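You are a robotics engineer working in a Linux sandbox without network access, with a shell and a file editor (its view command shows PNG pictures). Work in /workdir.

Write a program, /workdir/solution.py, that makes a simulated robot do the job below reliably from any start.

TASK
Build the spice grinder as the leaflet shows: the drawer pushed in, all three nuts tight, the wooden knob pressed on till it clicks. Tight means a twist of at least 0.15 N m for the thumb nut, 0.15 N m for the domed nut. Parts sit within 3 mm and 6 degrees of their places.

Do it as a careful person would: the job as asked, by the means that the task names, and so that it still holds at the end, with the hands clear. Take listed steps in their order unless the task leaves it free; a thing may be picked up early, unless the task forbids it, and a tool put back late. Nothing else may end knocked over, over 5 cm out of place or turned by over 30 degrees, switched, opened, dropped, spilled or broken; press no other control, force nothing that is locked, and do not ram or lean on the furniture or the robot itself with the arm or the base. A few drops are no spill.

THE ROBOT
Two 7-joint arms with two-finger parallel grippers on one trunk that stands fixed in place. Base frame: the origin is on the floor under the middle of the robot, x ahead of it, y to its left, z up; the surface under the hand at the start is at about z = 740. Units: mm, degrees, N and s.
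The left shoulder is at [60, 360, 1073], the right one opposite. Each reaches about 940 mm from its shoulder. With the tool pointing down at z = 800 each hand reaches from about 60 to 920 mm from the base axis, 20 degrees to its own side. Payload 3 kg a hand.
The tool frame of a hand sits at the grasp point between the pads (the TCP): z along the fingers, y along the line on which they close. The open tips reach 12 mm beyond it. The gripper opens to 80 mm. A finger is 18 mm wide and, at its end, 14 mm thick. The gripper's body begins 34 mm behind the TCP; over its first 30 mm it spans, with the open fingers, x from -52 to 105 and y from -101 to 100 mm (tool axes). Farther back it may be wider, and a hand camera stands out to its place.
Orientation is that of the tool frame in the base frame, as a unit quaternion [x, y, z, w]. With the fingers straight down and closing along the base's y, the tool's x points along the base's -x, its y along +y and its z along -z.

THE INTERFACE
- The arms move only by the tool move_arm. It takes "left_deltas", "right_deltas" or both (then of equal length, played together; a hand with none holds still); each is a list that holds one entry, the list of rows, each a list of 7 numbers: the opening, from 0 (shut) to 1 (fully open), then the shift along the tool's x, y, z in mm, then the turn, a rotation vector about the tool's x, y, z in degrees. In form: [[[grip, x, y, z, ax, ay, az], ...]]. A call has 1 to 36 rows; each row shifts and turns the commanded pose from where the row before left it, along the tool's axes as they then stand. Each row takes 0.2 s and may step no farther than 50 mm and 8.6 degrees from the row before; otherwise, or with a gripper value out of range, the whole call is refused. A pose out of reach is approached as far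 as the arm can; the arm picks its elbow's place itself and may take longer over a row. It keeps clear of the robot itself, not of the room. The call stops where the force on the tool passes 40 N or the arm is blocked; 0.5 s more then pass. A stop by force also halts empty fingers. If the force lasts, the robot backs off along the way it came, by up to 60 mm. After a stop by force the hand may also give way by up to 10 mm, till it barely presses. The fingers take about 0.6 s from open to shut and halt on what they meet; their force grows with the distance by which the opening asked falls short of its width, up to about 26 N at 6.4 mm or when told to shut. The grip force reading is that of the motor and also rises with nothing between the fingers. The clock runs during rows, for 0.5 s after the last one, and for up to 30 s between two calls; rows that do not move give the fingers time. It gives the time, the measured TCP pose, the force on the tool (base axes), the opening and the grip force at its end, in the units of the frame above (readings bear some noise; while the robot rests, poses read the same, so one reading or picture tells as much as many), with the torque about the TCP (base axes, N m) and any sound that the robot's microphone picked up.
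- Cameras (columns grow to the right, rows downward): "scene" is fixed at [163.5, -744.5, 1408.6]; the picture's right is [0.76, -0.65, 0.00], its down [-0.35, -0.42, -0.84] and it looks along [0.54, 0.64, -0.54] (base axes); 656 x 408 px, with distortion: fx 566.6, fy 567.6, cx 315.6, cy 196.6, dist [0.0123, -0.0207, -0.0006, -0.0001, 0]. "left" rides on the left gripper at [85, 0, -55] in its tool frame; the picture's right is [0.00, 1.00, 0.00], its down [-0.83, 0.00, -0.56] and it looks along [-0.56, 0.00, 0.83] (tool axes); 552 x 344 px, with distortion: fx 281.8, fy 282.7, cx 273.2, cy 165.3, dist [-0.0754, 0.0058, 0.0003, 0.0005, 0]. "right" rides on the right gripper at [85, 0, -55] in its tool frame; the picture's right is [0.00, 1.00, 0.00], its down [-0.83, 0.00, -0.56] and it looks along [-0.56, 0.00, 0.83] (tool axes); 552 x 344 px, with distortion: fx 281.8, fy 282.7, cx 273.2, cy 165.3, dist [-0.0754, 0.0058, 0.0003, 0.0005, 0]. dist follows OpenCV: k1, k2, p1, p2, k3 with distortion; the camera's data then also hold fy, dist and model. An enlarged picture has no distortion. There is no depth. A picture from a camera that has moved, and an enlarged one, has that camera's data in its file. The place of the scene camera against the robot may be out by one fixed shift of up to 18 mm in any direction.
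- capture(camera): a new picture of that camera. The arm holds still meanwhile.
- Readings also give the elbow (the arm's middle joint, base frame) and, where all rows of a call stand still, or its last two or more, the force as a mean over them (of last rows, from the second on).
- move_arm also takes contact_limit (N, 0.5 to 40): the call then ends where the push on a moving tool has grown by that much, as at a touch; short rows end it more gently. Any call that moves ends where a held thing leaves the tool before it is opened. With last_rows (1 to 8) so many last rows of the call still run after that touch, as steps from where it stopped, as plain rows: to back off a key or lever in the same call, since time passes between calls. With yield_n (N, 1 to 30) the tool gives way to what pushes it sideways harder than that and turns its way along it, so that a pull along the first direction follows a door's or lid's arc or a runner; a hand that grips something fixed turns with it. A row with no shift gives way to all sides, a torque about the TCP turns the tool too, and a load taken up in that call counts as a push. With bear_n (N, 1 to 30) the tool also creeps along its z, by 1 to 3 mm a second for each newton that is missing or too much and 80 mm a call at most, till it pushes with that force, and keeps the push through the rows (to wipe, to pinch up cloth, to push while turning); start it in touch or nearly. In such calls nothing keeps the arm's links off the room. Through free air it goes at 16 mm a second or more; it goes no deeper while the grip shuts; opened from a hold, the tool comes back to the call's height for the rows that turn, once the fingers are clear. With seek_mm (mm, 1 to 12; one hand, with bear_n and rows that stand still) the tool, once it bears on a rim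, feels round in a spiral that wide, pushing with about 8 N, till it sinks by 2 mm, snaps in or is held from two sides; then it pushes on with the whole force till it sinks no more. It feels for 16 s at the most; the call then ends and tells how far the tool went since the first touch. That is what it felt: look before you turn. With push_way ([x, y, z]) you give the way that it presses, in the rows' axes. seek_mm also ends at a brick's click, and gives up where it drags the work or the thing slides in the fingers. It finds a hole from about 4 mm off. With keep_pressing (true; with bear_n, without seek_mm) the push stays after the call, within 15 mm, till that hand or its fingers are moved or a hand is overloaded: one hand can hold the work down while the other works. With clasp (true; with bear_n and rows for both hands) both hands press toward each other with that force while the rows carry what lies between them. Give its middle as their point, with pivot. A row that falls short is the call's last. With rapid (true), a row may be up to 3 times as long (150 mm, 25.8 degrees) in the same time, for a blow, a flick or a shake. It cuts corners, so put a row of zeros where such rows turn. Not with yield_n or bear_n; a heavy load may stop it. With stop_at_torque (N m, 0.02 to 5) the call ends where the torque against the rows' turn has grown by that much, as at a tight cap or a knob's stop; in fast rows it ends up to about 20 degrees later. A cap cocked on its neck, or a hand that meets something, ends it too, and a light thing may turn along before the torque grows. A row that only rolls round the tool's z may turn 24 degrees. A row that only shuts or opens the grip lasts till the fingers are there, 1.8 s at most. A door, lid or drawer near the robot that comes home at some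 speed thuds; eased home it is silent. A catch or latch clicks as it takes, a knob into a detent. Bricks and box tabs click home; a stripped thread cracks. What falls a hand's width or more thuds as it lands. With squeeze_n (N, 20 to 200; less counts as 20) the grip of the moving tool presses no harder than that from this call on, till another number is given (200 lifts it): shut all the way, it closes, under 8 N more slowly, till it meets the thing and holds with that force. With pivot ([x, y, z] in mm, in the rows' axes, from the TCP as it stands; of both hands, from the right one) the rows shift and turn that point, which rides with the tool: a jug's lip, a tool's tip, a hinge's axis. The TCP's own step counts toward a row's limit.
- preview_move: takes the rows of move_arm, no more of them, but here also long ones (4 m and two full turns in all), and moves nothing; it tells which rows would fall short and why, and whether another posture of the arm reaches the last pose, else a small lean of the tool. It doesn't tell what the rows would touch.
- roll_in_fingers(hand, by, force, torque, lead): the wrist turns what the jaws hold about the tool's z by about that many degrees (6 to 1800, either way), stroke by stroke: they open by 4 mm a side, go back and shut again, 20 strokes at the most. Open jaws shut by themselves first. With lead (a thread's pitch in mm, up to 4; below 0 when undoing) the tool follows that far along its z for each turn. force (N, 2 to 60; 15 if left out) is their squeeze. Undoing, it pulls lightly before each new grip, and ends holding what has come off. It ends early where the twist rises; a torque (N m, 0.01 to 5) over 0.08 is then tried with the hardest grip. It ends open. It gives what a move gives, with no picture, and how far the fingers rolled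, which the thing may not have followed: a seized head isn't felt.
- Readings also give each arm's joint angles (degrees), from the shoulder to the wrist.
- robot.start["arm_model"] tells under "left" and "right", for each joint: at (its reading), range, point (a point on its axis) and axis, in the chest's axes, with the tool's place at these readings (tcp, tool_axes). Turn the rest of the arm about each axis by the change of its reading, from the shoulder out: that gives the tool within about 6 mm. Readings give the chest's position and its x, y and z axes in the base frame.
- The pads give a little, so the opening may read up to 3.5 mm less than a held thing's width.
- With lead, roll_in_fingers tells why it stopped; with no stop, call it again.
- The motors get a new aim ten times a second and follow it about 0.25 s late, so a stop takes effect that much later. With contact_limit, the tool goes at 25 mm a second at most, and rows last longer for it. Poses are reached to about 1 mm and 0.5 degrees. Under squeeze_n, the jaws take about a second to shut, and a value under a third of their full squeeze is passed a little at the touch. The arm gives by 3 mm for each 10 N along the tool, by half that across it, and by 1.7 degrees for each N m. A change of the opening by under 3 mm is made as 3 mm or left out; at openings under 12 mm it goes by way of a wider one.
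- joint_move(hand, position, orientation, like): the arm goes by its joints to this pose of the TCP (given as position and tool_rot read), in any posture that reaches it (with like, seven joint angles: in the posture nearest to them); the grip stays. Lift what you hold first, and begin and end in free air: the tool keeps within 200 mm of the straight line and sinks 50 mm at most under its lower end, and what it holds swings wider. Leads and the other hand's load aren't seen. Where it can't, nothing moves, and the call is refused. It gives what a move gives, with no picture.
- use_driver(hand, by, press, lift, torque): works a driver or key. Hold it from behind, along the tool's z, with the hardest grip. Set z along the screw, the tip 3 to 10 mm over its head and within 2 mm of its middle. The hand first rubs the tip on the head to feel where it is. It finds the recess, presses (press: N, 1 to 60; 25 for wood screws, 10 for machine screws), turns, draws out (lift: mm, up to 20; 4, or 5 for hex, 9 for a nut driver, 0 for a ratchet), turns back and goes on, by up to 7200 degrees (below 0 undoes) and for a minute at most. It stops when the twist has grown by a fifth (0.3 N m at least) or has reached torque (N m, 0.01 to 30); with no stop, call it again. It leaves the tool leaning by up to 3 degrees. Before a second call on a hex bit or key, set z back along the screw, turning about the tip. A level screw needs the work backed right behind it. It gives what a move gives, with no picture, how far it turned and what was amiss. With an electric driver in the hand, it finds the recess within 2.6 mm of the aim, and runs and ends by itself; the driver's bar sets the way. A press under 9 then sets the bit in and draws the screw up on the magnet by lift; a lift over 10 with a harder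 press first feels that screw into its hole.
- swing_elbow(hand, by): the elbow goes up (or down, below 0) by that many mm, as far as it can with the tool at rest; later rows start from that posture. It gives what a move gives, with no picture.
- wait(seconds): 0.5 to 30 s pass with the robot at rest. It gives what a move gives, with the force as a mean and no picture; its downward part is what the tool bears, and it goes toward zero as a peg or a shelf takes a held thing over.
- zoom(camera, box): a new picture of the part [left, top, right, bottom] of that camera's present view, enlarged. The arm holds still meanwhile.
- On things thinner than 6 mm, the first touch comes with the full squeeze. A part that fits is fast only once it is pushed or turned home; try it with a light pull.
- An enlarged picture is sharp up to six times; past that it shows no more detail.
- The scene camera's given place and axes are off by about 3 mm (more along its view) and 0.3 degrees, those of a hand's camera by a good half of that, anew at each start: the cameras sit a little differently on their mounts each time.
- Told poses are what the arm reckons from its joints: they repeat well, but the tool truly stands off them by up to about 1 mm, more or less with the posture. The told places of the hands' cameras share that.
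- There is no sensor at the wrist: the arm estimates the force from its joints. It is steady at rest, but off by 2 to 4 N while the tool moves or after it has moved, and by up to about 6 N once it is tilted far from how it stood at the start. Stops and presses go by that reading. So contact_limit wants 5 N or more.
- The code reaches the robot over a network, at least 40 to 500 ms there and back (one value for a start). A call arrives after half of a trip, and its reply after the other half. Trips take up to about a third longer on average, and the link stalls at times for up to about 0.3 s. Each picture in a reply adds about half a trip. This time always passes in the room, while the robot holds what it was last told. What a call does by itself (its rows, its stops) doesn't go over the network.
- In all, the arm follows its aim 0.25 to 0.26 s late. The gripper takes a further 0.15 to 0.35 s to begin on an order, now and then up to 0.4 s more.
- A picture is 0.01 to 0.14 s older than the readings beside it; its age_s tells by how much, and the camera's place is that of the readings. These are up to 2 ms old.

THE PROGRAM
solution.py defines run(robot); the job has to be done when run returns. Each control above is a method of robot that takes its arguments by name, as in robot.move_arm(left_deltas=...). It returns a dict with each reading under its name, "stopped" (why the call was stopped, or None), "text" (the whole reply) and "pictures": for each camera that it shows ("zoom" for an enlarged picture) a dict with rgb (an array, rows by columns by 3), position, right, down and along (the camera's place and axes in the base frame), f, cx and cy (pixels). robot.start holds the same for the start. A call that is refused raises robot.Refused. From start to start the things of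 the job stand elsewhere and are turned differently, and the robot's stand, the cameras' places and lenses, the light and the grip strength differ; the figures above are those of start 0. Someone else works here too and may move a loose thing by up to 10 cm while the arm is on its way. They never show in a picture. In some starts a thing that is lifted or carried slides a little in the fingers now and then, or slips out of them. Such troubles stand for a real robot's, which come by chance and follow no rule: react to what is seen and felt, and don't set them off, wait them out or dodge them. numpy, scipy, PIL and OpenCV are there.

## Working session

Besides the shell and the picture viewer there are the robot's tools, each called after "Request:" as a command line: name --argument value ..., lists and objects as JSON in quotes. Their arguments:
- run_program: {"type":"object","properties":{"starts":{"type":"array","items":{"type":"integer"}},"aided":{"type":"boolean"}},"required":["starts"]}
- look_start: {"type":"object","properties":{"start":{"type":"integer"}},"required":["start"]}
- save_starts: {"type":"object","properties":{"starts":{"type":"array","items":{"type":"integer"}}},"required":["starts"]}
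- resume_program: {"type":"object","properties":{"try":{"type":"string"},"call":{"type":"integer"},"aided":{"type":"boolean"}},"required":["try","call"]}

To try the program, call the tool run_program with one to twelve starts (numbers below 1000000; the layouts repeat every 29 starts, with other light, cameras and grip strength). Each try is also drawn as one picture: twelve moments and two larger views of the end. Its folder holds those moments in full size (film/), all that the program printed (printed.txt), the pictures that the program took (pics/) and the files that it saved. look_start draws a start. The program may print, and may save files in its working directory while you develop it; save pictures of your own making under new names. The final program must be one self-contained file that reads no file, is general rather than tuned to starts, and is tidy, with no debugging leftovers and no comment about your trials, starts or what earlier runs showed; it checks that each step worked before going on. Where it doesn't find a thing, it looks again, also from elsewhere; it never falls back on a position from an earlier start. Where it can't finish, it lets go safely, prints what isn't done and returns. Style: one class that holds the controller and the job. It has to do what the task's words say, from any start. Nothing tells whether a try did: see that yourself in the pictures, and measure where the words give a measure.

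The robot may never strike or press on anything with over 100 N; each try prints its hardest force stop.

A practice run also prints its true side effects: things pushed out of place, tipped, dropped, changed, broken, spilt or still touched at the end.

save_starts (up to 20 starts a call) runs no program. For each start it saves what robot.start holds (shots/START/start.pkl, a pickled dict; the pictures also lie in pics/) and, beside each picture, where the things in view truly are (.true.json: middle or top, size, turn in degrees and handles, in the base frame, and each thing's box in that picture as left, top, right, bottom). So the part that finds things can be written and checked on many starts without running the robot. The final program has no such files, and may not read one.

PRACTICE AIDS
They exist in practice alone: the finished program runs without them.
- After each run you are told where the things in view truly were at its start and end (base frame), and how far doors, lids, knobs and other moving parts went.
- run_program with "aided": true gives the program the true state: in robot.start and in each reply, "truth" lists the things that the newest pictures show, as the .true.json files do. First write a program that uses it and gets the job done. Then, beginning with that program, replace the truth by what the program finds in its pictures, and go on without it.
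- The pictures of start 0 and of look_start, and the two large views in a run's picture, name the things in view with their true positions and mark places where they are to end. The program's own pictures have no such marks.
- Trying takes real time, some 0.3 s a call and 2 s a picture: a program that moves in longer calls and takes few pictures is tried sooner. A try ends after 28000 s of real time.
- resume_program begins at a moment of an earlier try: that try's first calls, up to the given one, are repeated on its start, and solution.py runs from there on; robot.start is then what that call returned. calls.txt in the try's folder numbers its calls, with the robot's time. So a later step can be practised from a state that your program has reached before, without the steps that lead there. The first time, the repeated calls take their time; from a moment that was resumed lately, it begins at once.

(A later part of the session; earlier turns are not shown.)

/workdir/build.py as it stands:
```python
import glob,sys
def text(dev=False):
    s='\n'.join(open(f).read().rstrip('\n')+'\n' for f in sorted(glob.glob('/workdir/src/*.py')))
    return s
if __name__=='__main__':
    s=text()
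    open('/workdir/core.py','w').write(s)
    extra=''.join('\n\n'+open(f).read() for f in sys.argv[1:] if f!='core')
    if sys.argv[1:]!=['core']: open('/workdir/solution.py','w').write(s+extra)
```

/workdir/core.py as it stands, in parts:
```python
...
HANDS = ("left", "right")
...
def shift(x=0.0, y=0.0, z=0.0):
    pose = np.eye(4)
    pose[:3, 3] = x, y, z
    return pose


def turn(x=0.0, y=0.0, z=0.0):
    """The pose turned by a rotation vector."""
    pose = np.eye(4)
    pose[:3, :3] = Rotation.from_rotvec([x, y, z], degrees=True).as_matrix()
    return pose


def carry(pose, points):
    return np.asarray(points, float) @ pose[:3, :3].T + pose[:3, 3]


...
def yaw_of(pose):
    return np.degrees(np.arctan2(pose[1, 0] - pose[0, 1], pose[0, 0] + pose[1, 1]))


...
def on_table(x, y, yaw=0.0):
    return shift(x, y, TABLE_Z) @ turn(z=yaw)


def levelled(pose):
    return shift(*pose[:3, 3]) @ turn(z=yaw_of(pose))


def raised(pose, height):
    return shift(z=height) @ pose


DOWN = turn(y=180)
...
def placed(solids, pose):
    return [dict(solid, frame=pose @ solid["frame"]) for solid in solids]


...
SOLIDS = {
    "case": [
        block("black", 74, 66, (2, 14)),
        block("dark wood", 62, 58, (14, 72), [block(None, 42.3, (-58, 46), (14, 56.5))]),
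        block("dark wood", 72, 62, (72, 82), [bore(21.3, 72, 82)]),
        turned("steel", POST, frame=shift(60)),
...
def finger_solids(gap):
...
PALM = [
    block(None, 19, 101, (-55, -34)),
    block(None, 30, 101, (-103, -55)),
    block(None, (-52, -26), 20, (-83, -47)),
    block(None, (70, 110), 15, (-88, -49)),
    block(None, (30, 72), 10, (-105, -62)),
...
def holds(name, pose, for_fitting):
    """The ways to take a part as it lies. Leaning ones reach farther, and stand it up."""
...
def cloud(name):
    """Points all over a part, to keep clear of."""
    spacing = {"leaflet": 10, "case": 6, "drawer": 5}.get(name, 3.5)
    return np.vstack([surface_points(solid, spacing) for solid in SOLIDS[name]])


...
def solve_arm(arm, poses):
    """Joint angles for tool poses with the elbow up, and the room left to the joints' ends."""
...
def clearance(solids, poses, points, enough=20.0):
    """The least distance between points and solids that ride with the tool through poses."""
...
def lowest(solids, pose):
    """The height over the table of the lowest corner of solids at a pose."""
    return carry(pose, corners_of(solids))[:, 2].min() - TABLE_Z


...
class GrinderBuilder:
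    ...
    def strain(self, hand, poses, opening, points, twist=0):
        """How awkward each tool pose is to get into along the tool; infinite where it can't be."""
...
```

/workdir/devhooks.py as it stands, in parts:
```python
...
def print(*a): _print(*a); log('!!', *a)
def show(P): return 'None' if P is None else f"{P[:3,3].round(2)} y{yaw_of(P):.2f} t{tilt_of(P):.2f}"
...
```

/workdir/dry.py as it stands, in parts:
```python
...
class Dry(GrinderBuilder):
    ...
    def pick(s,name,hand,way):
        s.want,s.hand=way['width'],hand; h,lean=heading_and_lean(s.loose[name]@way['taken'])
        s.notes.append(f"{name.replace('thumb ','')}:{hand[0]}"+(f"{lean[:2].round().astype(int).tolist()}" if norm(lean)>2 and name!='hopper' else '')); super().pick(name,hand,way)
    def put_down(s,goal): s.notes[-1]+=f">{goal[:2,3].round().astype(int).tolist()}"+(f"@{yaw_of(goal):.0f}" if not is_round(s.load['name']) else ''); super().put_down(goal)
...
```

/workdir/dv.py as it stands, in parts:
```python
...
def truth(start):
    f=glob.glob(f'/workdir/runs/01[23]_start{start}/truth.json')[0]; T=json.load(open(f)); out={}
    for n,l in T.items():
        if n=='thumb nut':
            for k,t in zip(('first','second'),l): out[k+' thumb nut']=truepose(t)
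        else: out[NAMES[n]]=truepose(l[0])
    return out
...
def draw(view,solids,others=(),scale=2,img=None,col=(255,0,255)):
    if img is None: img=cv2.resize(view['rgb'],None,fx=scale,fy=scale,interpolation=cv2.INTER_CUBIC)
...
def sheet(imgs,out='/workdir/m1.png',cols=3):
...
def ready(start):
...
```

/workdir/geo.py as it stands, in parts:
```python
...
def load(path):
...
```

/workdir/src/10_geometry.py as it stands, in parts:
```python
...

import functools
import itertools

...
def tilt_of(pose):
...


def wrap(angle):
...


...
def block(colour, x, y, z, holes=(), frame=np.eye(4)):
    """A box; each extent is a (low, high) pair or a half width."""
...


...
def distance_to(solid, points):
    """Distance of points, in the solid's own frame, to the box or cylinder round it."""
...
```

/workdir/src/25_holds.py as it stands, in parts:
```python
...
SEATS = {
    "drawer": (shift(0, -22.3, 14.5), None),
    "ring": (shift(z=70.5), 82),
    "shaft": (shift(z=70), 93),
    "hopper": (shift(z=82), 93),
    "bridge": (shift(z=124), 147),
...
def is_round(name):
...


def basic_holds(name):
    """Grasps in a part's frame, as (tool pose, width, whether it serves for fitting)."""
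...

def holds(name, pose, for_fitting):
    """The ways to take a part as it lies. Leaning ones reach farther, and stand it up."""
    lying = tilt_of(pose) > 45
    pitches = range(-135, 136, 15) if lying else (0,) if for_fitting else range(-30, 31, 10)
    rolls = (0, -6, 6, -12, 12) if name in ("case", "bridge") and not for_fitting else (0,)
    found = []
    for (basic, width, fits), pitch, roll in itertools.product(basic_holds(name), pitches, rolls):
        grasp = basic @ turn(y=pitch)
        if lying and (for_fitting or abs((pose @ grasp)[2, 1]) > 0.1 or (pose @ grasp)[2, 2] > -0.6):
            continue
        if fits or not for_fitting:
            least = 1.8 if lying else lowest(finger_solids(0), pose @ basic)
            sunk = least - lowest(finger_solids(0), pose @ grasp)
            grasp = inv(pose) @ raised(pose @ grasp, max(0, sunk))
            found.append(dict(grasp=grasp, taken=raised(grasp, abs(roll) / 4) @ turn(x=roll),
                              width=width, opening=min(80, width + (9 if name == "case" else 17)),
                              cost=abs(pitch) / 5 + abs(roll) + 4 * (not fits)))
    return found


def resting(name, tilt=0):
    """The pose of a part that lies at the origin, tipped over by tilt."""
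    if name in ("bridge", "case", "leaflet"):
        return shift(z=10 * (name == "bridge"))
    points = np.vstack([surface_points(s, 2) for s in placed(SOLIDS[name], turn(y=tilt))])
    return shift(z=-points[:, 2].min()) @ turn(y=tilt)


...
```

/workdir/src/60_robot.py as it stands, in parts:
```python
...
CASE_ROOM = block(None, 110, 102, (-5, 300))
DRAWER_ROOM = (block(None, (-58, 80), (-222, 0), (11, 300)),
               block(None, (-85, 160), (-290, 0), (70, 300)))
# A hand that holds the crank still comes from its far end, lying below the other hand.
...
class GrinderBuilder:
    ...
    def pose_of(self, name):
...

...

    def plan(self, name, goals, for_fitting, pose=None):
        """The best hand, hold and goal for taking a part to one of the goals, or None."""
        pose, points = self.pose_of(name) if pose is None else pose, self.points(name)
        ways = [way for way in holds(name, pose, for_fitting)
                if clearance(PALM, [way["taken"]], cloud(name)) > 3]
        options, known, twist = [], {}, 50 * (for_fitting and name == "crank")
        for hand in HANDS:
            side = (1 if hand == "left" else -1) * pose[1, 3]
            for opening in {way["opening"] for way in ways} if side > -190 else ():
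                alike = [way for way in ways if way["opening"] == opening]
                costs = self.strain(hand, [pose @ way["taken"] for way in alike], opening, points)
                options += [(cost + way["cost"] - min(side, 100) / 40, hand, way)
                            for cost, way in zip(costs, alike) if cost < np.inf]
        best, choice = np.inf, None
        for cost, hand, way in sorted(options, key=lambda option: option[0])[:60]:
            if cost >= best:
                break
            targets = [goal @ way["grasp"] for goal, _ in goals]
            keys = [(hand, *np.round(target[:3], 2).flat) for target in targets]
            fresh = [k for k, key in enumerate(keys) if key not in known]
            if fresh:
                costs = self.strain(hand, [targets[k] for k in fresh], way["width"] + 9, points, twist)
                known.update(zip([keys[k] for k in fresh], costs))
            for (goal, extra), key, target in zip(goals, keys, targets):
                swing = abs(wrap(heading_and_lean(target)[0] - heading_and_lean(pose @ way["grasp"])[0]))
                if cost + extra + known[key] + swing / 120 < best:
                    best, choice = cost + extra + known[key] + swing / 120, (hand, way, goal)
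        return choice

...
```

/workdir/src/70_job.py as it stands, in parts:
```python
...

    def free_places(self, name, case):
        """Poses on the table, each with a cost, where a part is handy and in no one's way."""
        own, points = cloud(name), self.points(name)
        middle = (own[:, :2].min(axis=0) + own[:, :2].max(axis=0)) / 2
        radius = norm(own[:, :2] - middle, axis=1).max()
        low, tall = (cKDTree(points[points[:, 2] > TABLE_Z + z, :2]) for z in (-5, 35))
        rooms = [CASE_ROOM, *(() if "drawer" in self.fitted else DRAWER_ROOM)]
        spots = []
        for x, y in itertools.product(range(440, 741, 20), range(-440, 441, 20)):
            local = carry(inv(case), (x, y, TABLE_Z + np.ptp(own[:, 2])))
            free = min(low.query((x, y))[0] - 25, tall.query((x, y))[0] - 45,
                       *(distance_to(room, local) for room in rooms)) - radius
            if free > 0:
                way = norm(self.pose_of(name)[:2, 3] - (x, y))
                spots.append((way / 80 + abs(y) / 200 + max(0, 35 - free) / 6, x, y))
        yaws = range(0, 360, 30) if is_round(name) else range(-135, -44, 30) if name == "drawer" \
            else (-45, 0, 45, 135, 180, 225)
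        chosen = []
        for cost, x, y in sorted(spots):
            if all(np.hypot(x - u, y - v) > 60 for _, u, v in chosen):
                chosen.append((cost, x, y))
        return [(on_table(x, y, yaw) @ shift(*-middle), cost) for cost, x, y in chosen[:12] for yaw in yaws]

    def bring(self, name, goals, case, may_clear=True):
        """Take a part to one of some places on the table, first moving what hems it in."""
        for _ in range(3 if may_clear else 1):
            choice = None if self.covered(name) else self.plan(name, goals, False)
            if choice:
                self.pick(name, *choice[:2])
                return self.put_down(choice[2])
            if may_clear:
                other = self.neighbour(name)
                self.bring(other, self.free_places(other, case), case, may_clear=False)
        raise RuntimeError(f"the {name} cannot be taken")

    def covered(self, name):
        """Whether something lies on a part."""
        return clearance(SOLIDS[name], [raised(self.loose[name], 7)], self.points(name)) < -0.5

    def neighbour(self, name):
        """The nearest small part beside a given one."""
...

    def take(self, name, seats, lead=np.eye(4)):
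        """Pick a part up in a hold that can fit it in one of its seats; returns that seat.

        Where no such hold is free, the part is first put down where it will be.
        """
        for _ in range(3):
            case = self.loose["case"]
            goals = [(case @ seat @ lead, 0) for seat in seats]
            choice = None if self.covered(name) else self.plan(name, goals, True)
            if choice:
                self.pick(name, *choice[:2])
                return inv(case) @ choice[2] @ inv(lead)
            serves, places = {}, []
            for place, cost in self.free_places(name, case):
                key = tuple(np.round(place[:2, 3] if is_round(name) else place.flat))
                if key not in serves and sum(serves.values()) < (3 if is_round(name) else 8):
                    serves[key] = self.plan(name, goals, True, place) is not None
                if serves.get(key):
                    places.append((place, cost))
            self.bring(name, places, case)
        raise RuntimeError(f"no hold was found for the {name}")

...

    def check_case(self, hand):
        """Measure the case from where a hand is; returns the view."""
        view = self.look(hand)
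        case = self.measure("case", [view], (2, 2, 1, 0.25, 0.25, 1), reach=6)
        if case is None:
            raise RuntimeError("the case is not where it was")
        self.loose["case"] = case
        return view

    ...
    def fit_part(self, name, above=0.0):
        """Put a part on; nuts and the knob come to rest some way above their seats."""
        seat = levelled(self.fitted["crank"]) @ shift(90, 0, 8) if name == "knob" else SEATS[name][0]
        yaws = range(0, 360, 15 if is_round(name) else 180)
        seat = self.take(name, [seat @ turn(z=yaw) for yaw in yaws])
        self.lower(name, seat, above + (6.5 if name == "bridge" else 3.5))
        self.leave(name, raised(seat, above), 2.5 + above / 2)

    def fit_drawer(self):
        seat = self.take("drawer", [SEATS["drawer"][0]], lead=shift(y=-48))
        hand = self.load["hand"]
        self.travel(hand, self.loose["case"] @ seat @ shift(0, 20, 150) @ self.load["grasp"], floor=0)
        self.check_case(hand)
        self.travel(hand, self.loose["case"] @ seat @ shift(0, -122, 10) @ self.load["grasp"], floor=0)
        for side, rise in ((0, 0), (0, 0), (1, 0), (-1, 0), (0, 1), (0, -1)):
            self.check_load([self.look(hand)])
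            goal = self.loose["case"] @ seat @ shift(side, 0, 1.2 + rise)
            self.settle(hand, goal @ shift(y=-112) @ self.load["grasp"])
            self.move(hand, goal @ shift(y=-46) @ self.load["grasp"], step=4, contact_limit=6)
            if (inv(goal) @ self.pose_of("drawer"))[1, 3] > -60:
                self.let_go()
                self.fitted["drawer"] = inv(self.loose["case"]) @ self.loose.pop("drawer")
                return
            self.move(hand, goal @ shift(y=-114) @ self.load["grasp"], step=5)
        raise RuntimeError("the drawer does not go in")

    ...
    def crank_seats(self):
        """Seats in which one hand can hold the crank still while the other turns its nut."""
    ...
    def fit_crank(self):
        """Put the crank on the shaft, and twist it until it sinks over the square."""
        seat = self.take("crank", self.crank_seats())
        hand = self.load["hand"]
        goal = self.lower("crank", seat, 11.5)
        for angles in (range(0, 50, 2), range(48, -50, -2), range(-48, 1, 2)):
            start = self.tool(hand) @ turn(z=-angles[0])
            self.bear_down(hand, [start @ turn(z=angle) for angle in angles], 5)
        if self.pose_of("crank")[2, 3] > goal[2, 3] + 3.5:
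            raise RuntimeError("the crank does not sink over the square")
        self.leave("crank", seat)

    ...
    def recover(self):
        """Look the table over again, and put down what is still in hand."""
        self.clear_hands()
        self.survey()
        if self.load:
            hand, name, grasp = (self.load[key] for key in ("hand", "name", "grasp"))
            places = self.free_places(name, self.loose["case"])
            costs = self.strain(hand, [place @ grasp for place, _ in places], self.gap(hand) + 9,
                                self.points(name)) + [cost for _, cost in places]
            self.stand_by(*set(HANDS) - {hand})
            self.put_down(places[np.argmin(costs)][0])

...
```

```bash
cd /workdir && cat > t8.py <<'E'
from dry import *
b=Dry(0,None)
for st in range(20):
    T=truth(st); out=[]
    for name,P in T.items():
        if name in ('leaflet','rest') : continue
        pts=np.vstack([carry(T[o],cloud(o)) for o in ('leaflet','rest')])
        W=[w for w in holds(name,P,False) if clearance(PALM,[w['taken']],cloud(name))>3]
        n=0
        for h in HANDS:
            for op in {w['opening'] for w in W}:
                A=[w for w in W if w['opening']==op]
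                if n<12: n+=np.isfinite(b.strain(h,[P@w['taken'] for w in A],op,pts)).sum()
        if n<6: out.append((name,int(n),P[:2,3].round().tolist(),round(yaw_of(P))))
    print(st,out,'leaflet',T['leaflet'][:2,3].round(),flush=True)
E
OMP_NUM_THREADS=1 python t8.py
```

```text
0 [] leaflet [ 969. -317.]
1 [] leaflet [ 909. -348.]
2 [] leaflet [ 949. -279.]
3 [] leaflet [ 968. -311.]
4 [] leaflet [ 917. -376.]
5 [] leaflet [ 944. -284.]
6 [] leaflet [ 955. -241.]
7 [] leaflet [1027.  -82.]
8 [('domed nut', 0, [893.0, -108.0], -51)] leaflet [ 960. -362.]
9 [('case', 2, [888.0, 46.0], 59)] leaflet [ 993. -287.]
10 [] leaflet [ 968. -250.]
11 [] leaflet [1010. -261.]
12 [] leaflet [ 954. -195.]
13 [('ring', 2, [877.0, -94.0], 125)] leaflet [ 946. -395.]
14 [] leaflet [ 983. -165.]
15 [] leaflet [1001. -156.]
16 [('crank', 5, [859.0, -74.0], 96)] leaflet [1026. -300.]
17 [('crank', 3, [854.0, 109.0], -53)] leaflet [ 992. -316.]
18 [] leaflet [ 980. -278.]
19 [('ring', 2, [880.0, -63.0], -159)] leaflet [ 947. -399.]
```

```bash
cd /workdir && cat > t9.py <<'E'
from dry import *
b=Dry(0,None)
T=truth(8); name='domed nut'; P=levelled(T[name]); P=on_table(*P[:2,3]); pts=np.vstack([carry(T[o],cloud(o)) for o in ('leaflet','rest')])
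print(show(T['leaflet']), pts[:,1].max())
C=[(a,p,r) for a in range(0,360,15) for p in range(-70,71,10) for r in (0,-8,8,-16,16)]
G=[]
for a,p,r in C:
    g=P@shift(z=12)@turn(z=a)@DOWN@turn(y=p)@turn(x=r); G.append(raised(g,max(0,1.8-lowest(finger_solids(38),g))))
for h in HANDS:
    c=b.strain(h,G,38,pts)
    for k in np.argsort(c+[abs(x[2]) for x in C])[:8]:
        if c[k]<np.inf: print(h,C[k],round(c[k],1),round(clearance(PALM,[G[k]],pts)),round(lowest(PALM,G[k])),G[k][2,3].round(1),solve_arm(b.arms[h],[G[k]])[0].round())
V=ready(8); sheet([draw(v,[s for n in T for s in placed(SOLIDS[n],T[n])],scale=1.16) for v in (V[3],V[7])],cols=2)
E
OMP_NUM_THREADS=1 python t9.py
```

```text
[ 960. -362.  740.] yaw -91.00 tilt 0.00 -150.35655299917863
right (165, 50, 0) 14.0 20 7 756.4 [[ 18.  82.  -0.  43. -68.  26. -92.]]
right (180, 40, 0) 15.7 11 19 756.8 [[  16.   80.   -0.   47.  -36.   17. -132.]]
right (180, 40, -8) 9.3 20 20 760.2 [[  17.   81.    1.   43.  -47.   27. -123.]]
right (180, 50, 0) 17.9 16 7 756.4 [[  18.   81.   -9.   46.  -57.    8. -106.]]
right (165, 40, 8) 12.3 9 20 760.2 [[  16.   80.   -0.   47.  -41.   18. -117.]]
right (150, 50, 8) 12.9 20 8 759.3 [[ 19.  82.   0.  41. -68.  31. -82.]]
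right (180, 50, -8) 13.0 20 8 759.3 [[ 17.  80.  -2.  45. -69.  21. -99.]]
right (165, 50, 8) 14.1 16 8 759.3 [[ 17.  80.  -5.  46. -66.  14. -91.]]
```

View /workdir/m1.png

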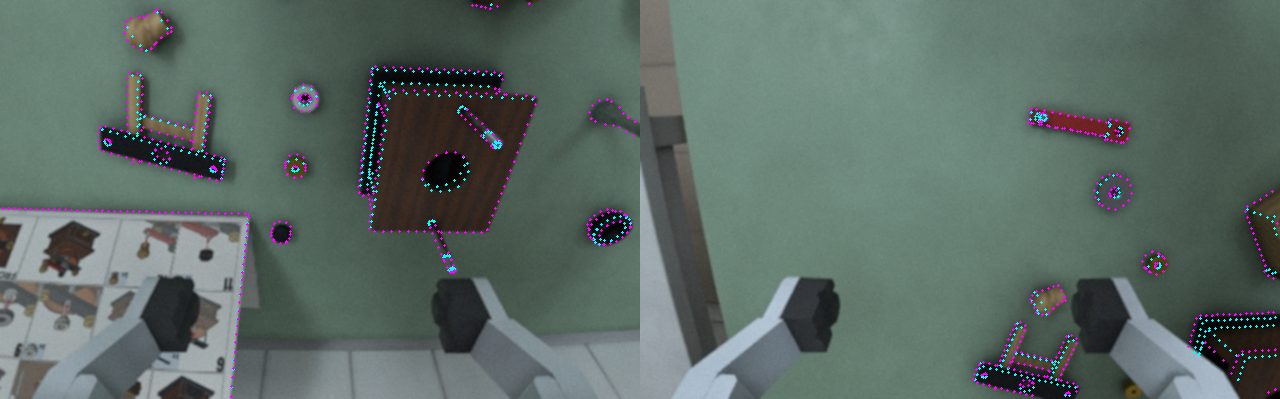

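```bash
cd /workdir && python - <<'E'
p='src/10_geometry.py'; s=open(p).read()
s=s.replace('import functools\n','import contextlib\nimport functools\n'); open(p,'w').write(s)
p='src/25_holds.py'; s=open(p).read()
old=s[s.index('def holds('):s.index('def resting')]
new='''def holds(name, pose, for_fitting):
    """The ways to take a part as it lies. Leaning ones reach farther, and stand it up."""
    lying = tilt_of(pose) > 45
    pitches = range(-135, 136, 15) if lying else (0,) if for_fitting else range(-50, 51, 10)
    rolls = (0,) if for_fitting or is_round(name) else (0, -6, 6, -12, 12)
    found = []
    for (basic, width, fits), pitch, roll in itertools.product(basic_holds(name), pitches, rolls):
        grasp, opening = basic @ turn(y=pitch), min(80, width + (9 if name == "case" else 17))
        level = abs((pose @ grasp)[2, 1]) < 0.13 and (pose @ grasp)[2, 2] < -0.6
        if for_fitting and (lying or not fits) or lying and not level:
            continue
        least = 1.8 if lying else lowest(finger_solids(0), pose @ basic)
        sunk = least - lowest(finger_solids(0), pose @ grasp)
        grasp = inv(pose) @ raised(pose @ grasp, max(0, sunk))
        taken = raised(grasp, abs(roll) / 4) @ turn(x=roll)
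        if min(clearance(PALM, [taken], cloud(name)) - 3,
               clearance(finger_solids(opening), [taken], cloud(name))) > 0:
            found.append(dict(grasp=grasp, taken=taken, width=width, opening=opening,
                              cost=abs(pitch) / 5 + abs(roll) + 4 * (not fits)))
    return found


'''
s=s.replace(old,new); open(p,'w').write(s)
p='src/60_robot.py'; s=open(p).read()
s=s.replace('''        ways = [way for way in holds(name, pose, for_fitting)
                if clearance(PALM, [way["taken"]], cloud(name)) > 3]
''','''        ways = holds(name, pose, for_fitting)
''')
s=s.replace('block(None, (-85, 160), (-290, 0), (70, 300))','block(None, (-115, 160), (-290, 0), (70, 300))')
s=s.replace('''        pose, points = self.pose_of(name) if pose is None else pose, self.points(name)
''','''        if not goals or self.covered(name):
            return None
        pose, points = self.pose_of(name), self.points(name)
''').replace('def plan(self, name, goals, for_fitting, pose=None):','def plan(self, name, goals, for_fitting):')
open(p,'w').write(s)

p='src/70_job.py'; s=open(p).read()
s=s.replace('for cost, x, y in chosen[:12] for yaw in yaws]','for cost, x, y in chosen for yaw in yaws]')
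s=s.replace('''        return [(on_table(x, y, yaw) @ shift(*-middle), cost) for cost, x, y in chosen for yaw in yaws]''','''        return [[(on_table(x, y, yaw) @ shift(*-middle), cost) for yaw in yaws] for cost, x, y in chosen]''')
s=s.replace('"""Poses on the table, each with a cost, where a part is handy and in no one\'s way."""','"""Spots where a part is handy and in no one\'s way, each as poses with their costs."""')
old=s[s.index('    def bring('):s.index('    def covered')]
s=s.replace(old,'')
old=s[s.index('    def take(self'):s.index('    def check_case')]
new='''    @contextlib.contextmanager
    def imagined(self):
        """Moves that are thought out in here leave the known places as they were."""
        saved = dict(self.loose), dict(self.fitted)
        try:
            yield
        finally:
            self.loose, self.fitted = saved

    def seats(self, name):
        """The poses in the case's frame in which a part may be fitted."""
        if name == "crank":
            return self.crank_seats()
        seat = levelled(self.fitted["crank"]) @ shift(90, 0, 8) if name == "knob" else SEATS[name][0]
        if name == "drawer":
            return [seat @ shift(y=-48)]
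        return [seat @ turn(z=yaw) for yaw in range(0, 360, 15 if is_round(name) else 180)]

    def plan_fitting(self, name):
        return self.plan(name, [(self.loose["case"] @ seat, 0) for seat in self.seats(name)], True)

    def places_aside(self, name, case):
        return [place for spot in self.free_places(name, case)[:8] for place in spot]

    def places_to_fit_from(self, name, case):
        places = []
        for spot in self.free_places(name, case):
            for group in [spot] if is_round(name) else [[place] for place in spot]:
                with self.imagined():
                    self.loose[name] = group[0][0]
                    places += group if self.plan_fitting(name) else []
            if len(places) >= 5 * len(spot):
                break
        return places

    def think_move(self, name, places, case, may_clear=True):
        """Moves that bring a part to one of places(name, case), after what hems it in."""
        moves = []
        for _ in range(3 if may_clear else 1):
            choice = self.plan(name, places(name, case), False)
            if choice:
                self.loose[name] = choice[2]
                return moves + [(name, *choice)]
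            if may_clear:
                moves += self.think_move(self.neighbour(name), self.places_aside, case, False)
        raise RuntimeError(f"the {name} cannot be taken")

    def think_fitting(self, name):
        """The moves that make a part ready to be fitted, and the plan for fitting it."""
        moves, case = [], self.loose["case"]
        if not self.plan_fitting(name):
            moves = self.think_move(name, self.places_to_fit_from, case)
        return moves, self.plan_fitting(name)

    def carry_out(self, moves):
        for name, hand, way, goal in moves:
            self.pick(name, hand, way)
            self.put_down(goal)

    def take(self, name):
        """Pick a part up in a hold that can fit it; returns the seat that it is to go to."""
        for _ in range(3):
            with self.imagined():
                moves, (hand, way, goal) = self.think_fitting(name)
            if not moves:
                self.pick(name, hand, way)
                return inv(self.loose["case"]) @ goal
            self.carry_out(moves)
        raise RuntimeError(f"no hold was found for the {name}")

    def in_the_way(self, case):
        """The things that would hinder the work with the case at this pose."""
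        names = []
        for name in self.loose:
            if name != "case" and norm(self.loose[name][:2, 3] - case[:2, 3]) < 520:
                points = carry(inv(case) @ self.loose[name], cloud(name)[::5])
                lane = () if name == "drawer" else DRAWER_ROOM
                if any(distance_to(room, points).min() < 0 for room in (CASE_ROOM, *lane)):
                    names.append(name)
        return names

    def stations(self):
        """Poses for the case, handiest first, each with the parts that lie in its way."""
        now = self.loose["case"]
        poses = [on_table(x, y, yaw) for x, y, yaw in itertools.product(
            range(560, 701, 20), range(-80, 101, 20), range(-195, 16, 15))]
        if 555 < now[0, 3] < 705 and abs(now[1, 3]) < 100 and now[1, 0] < 0.4:
            poses.append(now)
        options = []
        for pose in poses:
            names = self.in_the_way(pose)
            if not {"leaflet", "rest"} & set(names):
                cost = (7 * (len(names) + (pose is not now)) + norm(pose[:2, 3] - now[:2, 3]) / 80
                        + norm(pose[:2, 3] - (610, 0)) / 20 + abs(wrap(yaw_of(pose) + 90)) / 100
                        + abs(wrap(yaw_of(pose) - yaw_of(now))) / 60)
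                options.append((cost, pose, names))
        tried = []
        for _, pose, names in sorted(options, key=lambda option: option[0]):
            if all(norm((inv(pose) @ other - np.eye(4)) @ (0, 80, 0, 1)) > 35 for other in tried):
                tried.append(pose)
                yield pose, names

    def rehearse(self):
        """Think the building through; returns the first part that could not be fitted."""
        for name, (seat, _) in SEATS.items():
            try:
                self.think_fitting(name)
            except RuntimeError:
                return name
            self.fitted[name] = seat
            del self.loose[name]
        return None

    # ------------------------------------------------------------ the steps

    def station_case(self):
        """Have the case where the hands can work on it, and every part where they can get it."""
        for station, first in itertools.islice(self.stations(), 25):
            while len(set(first)) == len(first):
                with self.imagined():
                    try:
                        moves = [move for name in first
                                 for move in self.think_move(name, self.places_aside, station)]
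                        if station is not self.loose["case"]:
                            moves += self.think_move("case", lambda *_: [(station, 0)], station)
                    except RuntimeError:
                        break
                    first.append(self.rehearse())
                if first[-1] is None:
                    return self.carry_out(moves)
        raise RuntimeError("there is no room to work on the case")

'''
s=s.replace(old,new)
s=s.replace('''        seat = levelled(self.fitted["crank"]) @ shift(90, 0, 8) if name == "knob" else SEATS[name][0]
        yaws = range(0, 360, 15 if is_round(name) else 180)
        seat = self.take(name, [seat @ turn(z=yaw) for yaw in yaws])
''','''        seat = self.take(name)
''')
s=s.replace('''        seat = self.take("drawer", [SEATS["drawer"][0]], lead=shift(y=-48))
        hand = self.load["hand"]
''','''        self.take("drawer")
        hand, seat = self.load["hand"], SEATS["drawer"][0]
''')
s=s.replace('self.take("crank", self.crank_seats())','self.take("crank")')
s=s.replace('places = self.free_places(name, self.loose["case"])','places = self.places_aside(name, self.loose["case"])')
s=s.replace('''    def free_places(self''','''    # ------------------------------------------------------------ thinking ahead

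    def free_places(self''')
open(p,'w').write(s)
E
export OMP_NUM_THREADS=1; python build.py core; (timeout 900 python dry.py 1 0 2 3 4 5 6 7 8 9 > d1.txt 2>&1 &) ; sleep 1; timeout 570 python dry.py 10 11 12 13 14 15 16 17 18 19 > d2.txt 2>&1; cat d1.txt d2.txt
```

```text
1 FAIL case: there is no room to work on the case 408s 0 
10 FAIL case: there is no room to work on the case 303s 0 
```

```bash
cd /workdir; pkill -f dry.py; ls; wc -l src/*
```

```text
build.py
core.py
d1.txt
d2.txt
devhooks.py
dry.py
dv.py
e1.py
e2.py
feat.pkl
geo.py
got0.pkl
got1.pkl
got10.pkl
got11.pkl
got12.pkl
got13.pkl
got14.pkl
got15.pkl
got16.pkl
got17.pkl
got18.pkl
got19.pkl
got2.pkl
got3.pkl
got4.pkl
got5.pkl
got6.pkl
got7.pkl
got8.pkl
got9.pkl
lib0.py
m1.png
m2.png
mont.py
o1.txt
o2.txt
pics
poses.pkl
runs
shots
solution.py
src
start0
t1.py
t2.py
t3.py
t4.py
t5.py
t6.py
t7.py
t8.py
t9.py
tab.py
vf.py
vv.py
  205 src/10_geometry.py
   80 src/20_parts.py
   97 src/25_holds.py
  119 src/30_edges.py
  164 src/40_search.py
   88 src/50_arm.py
  351 src/60_robot.py
  528 src/70_job.py
 1632 total
```

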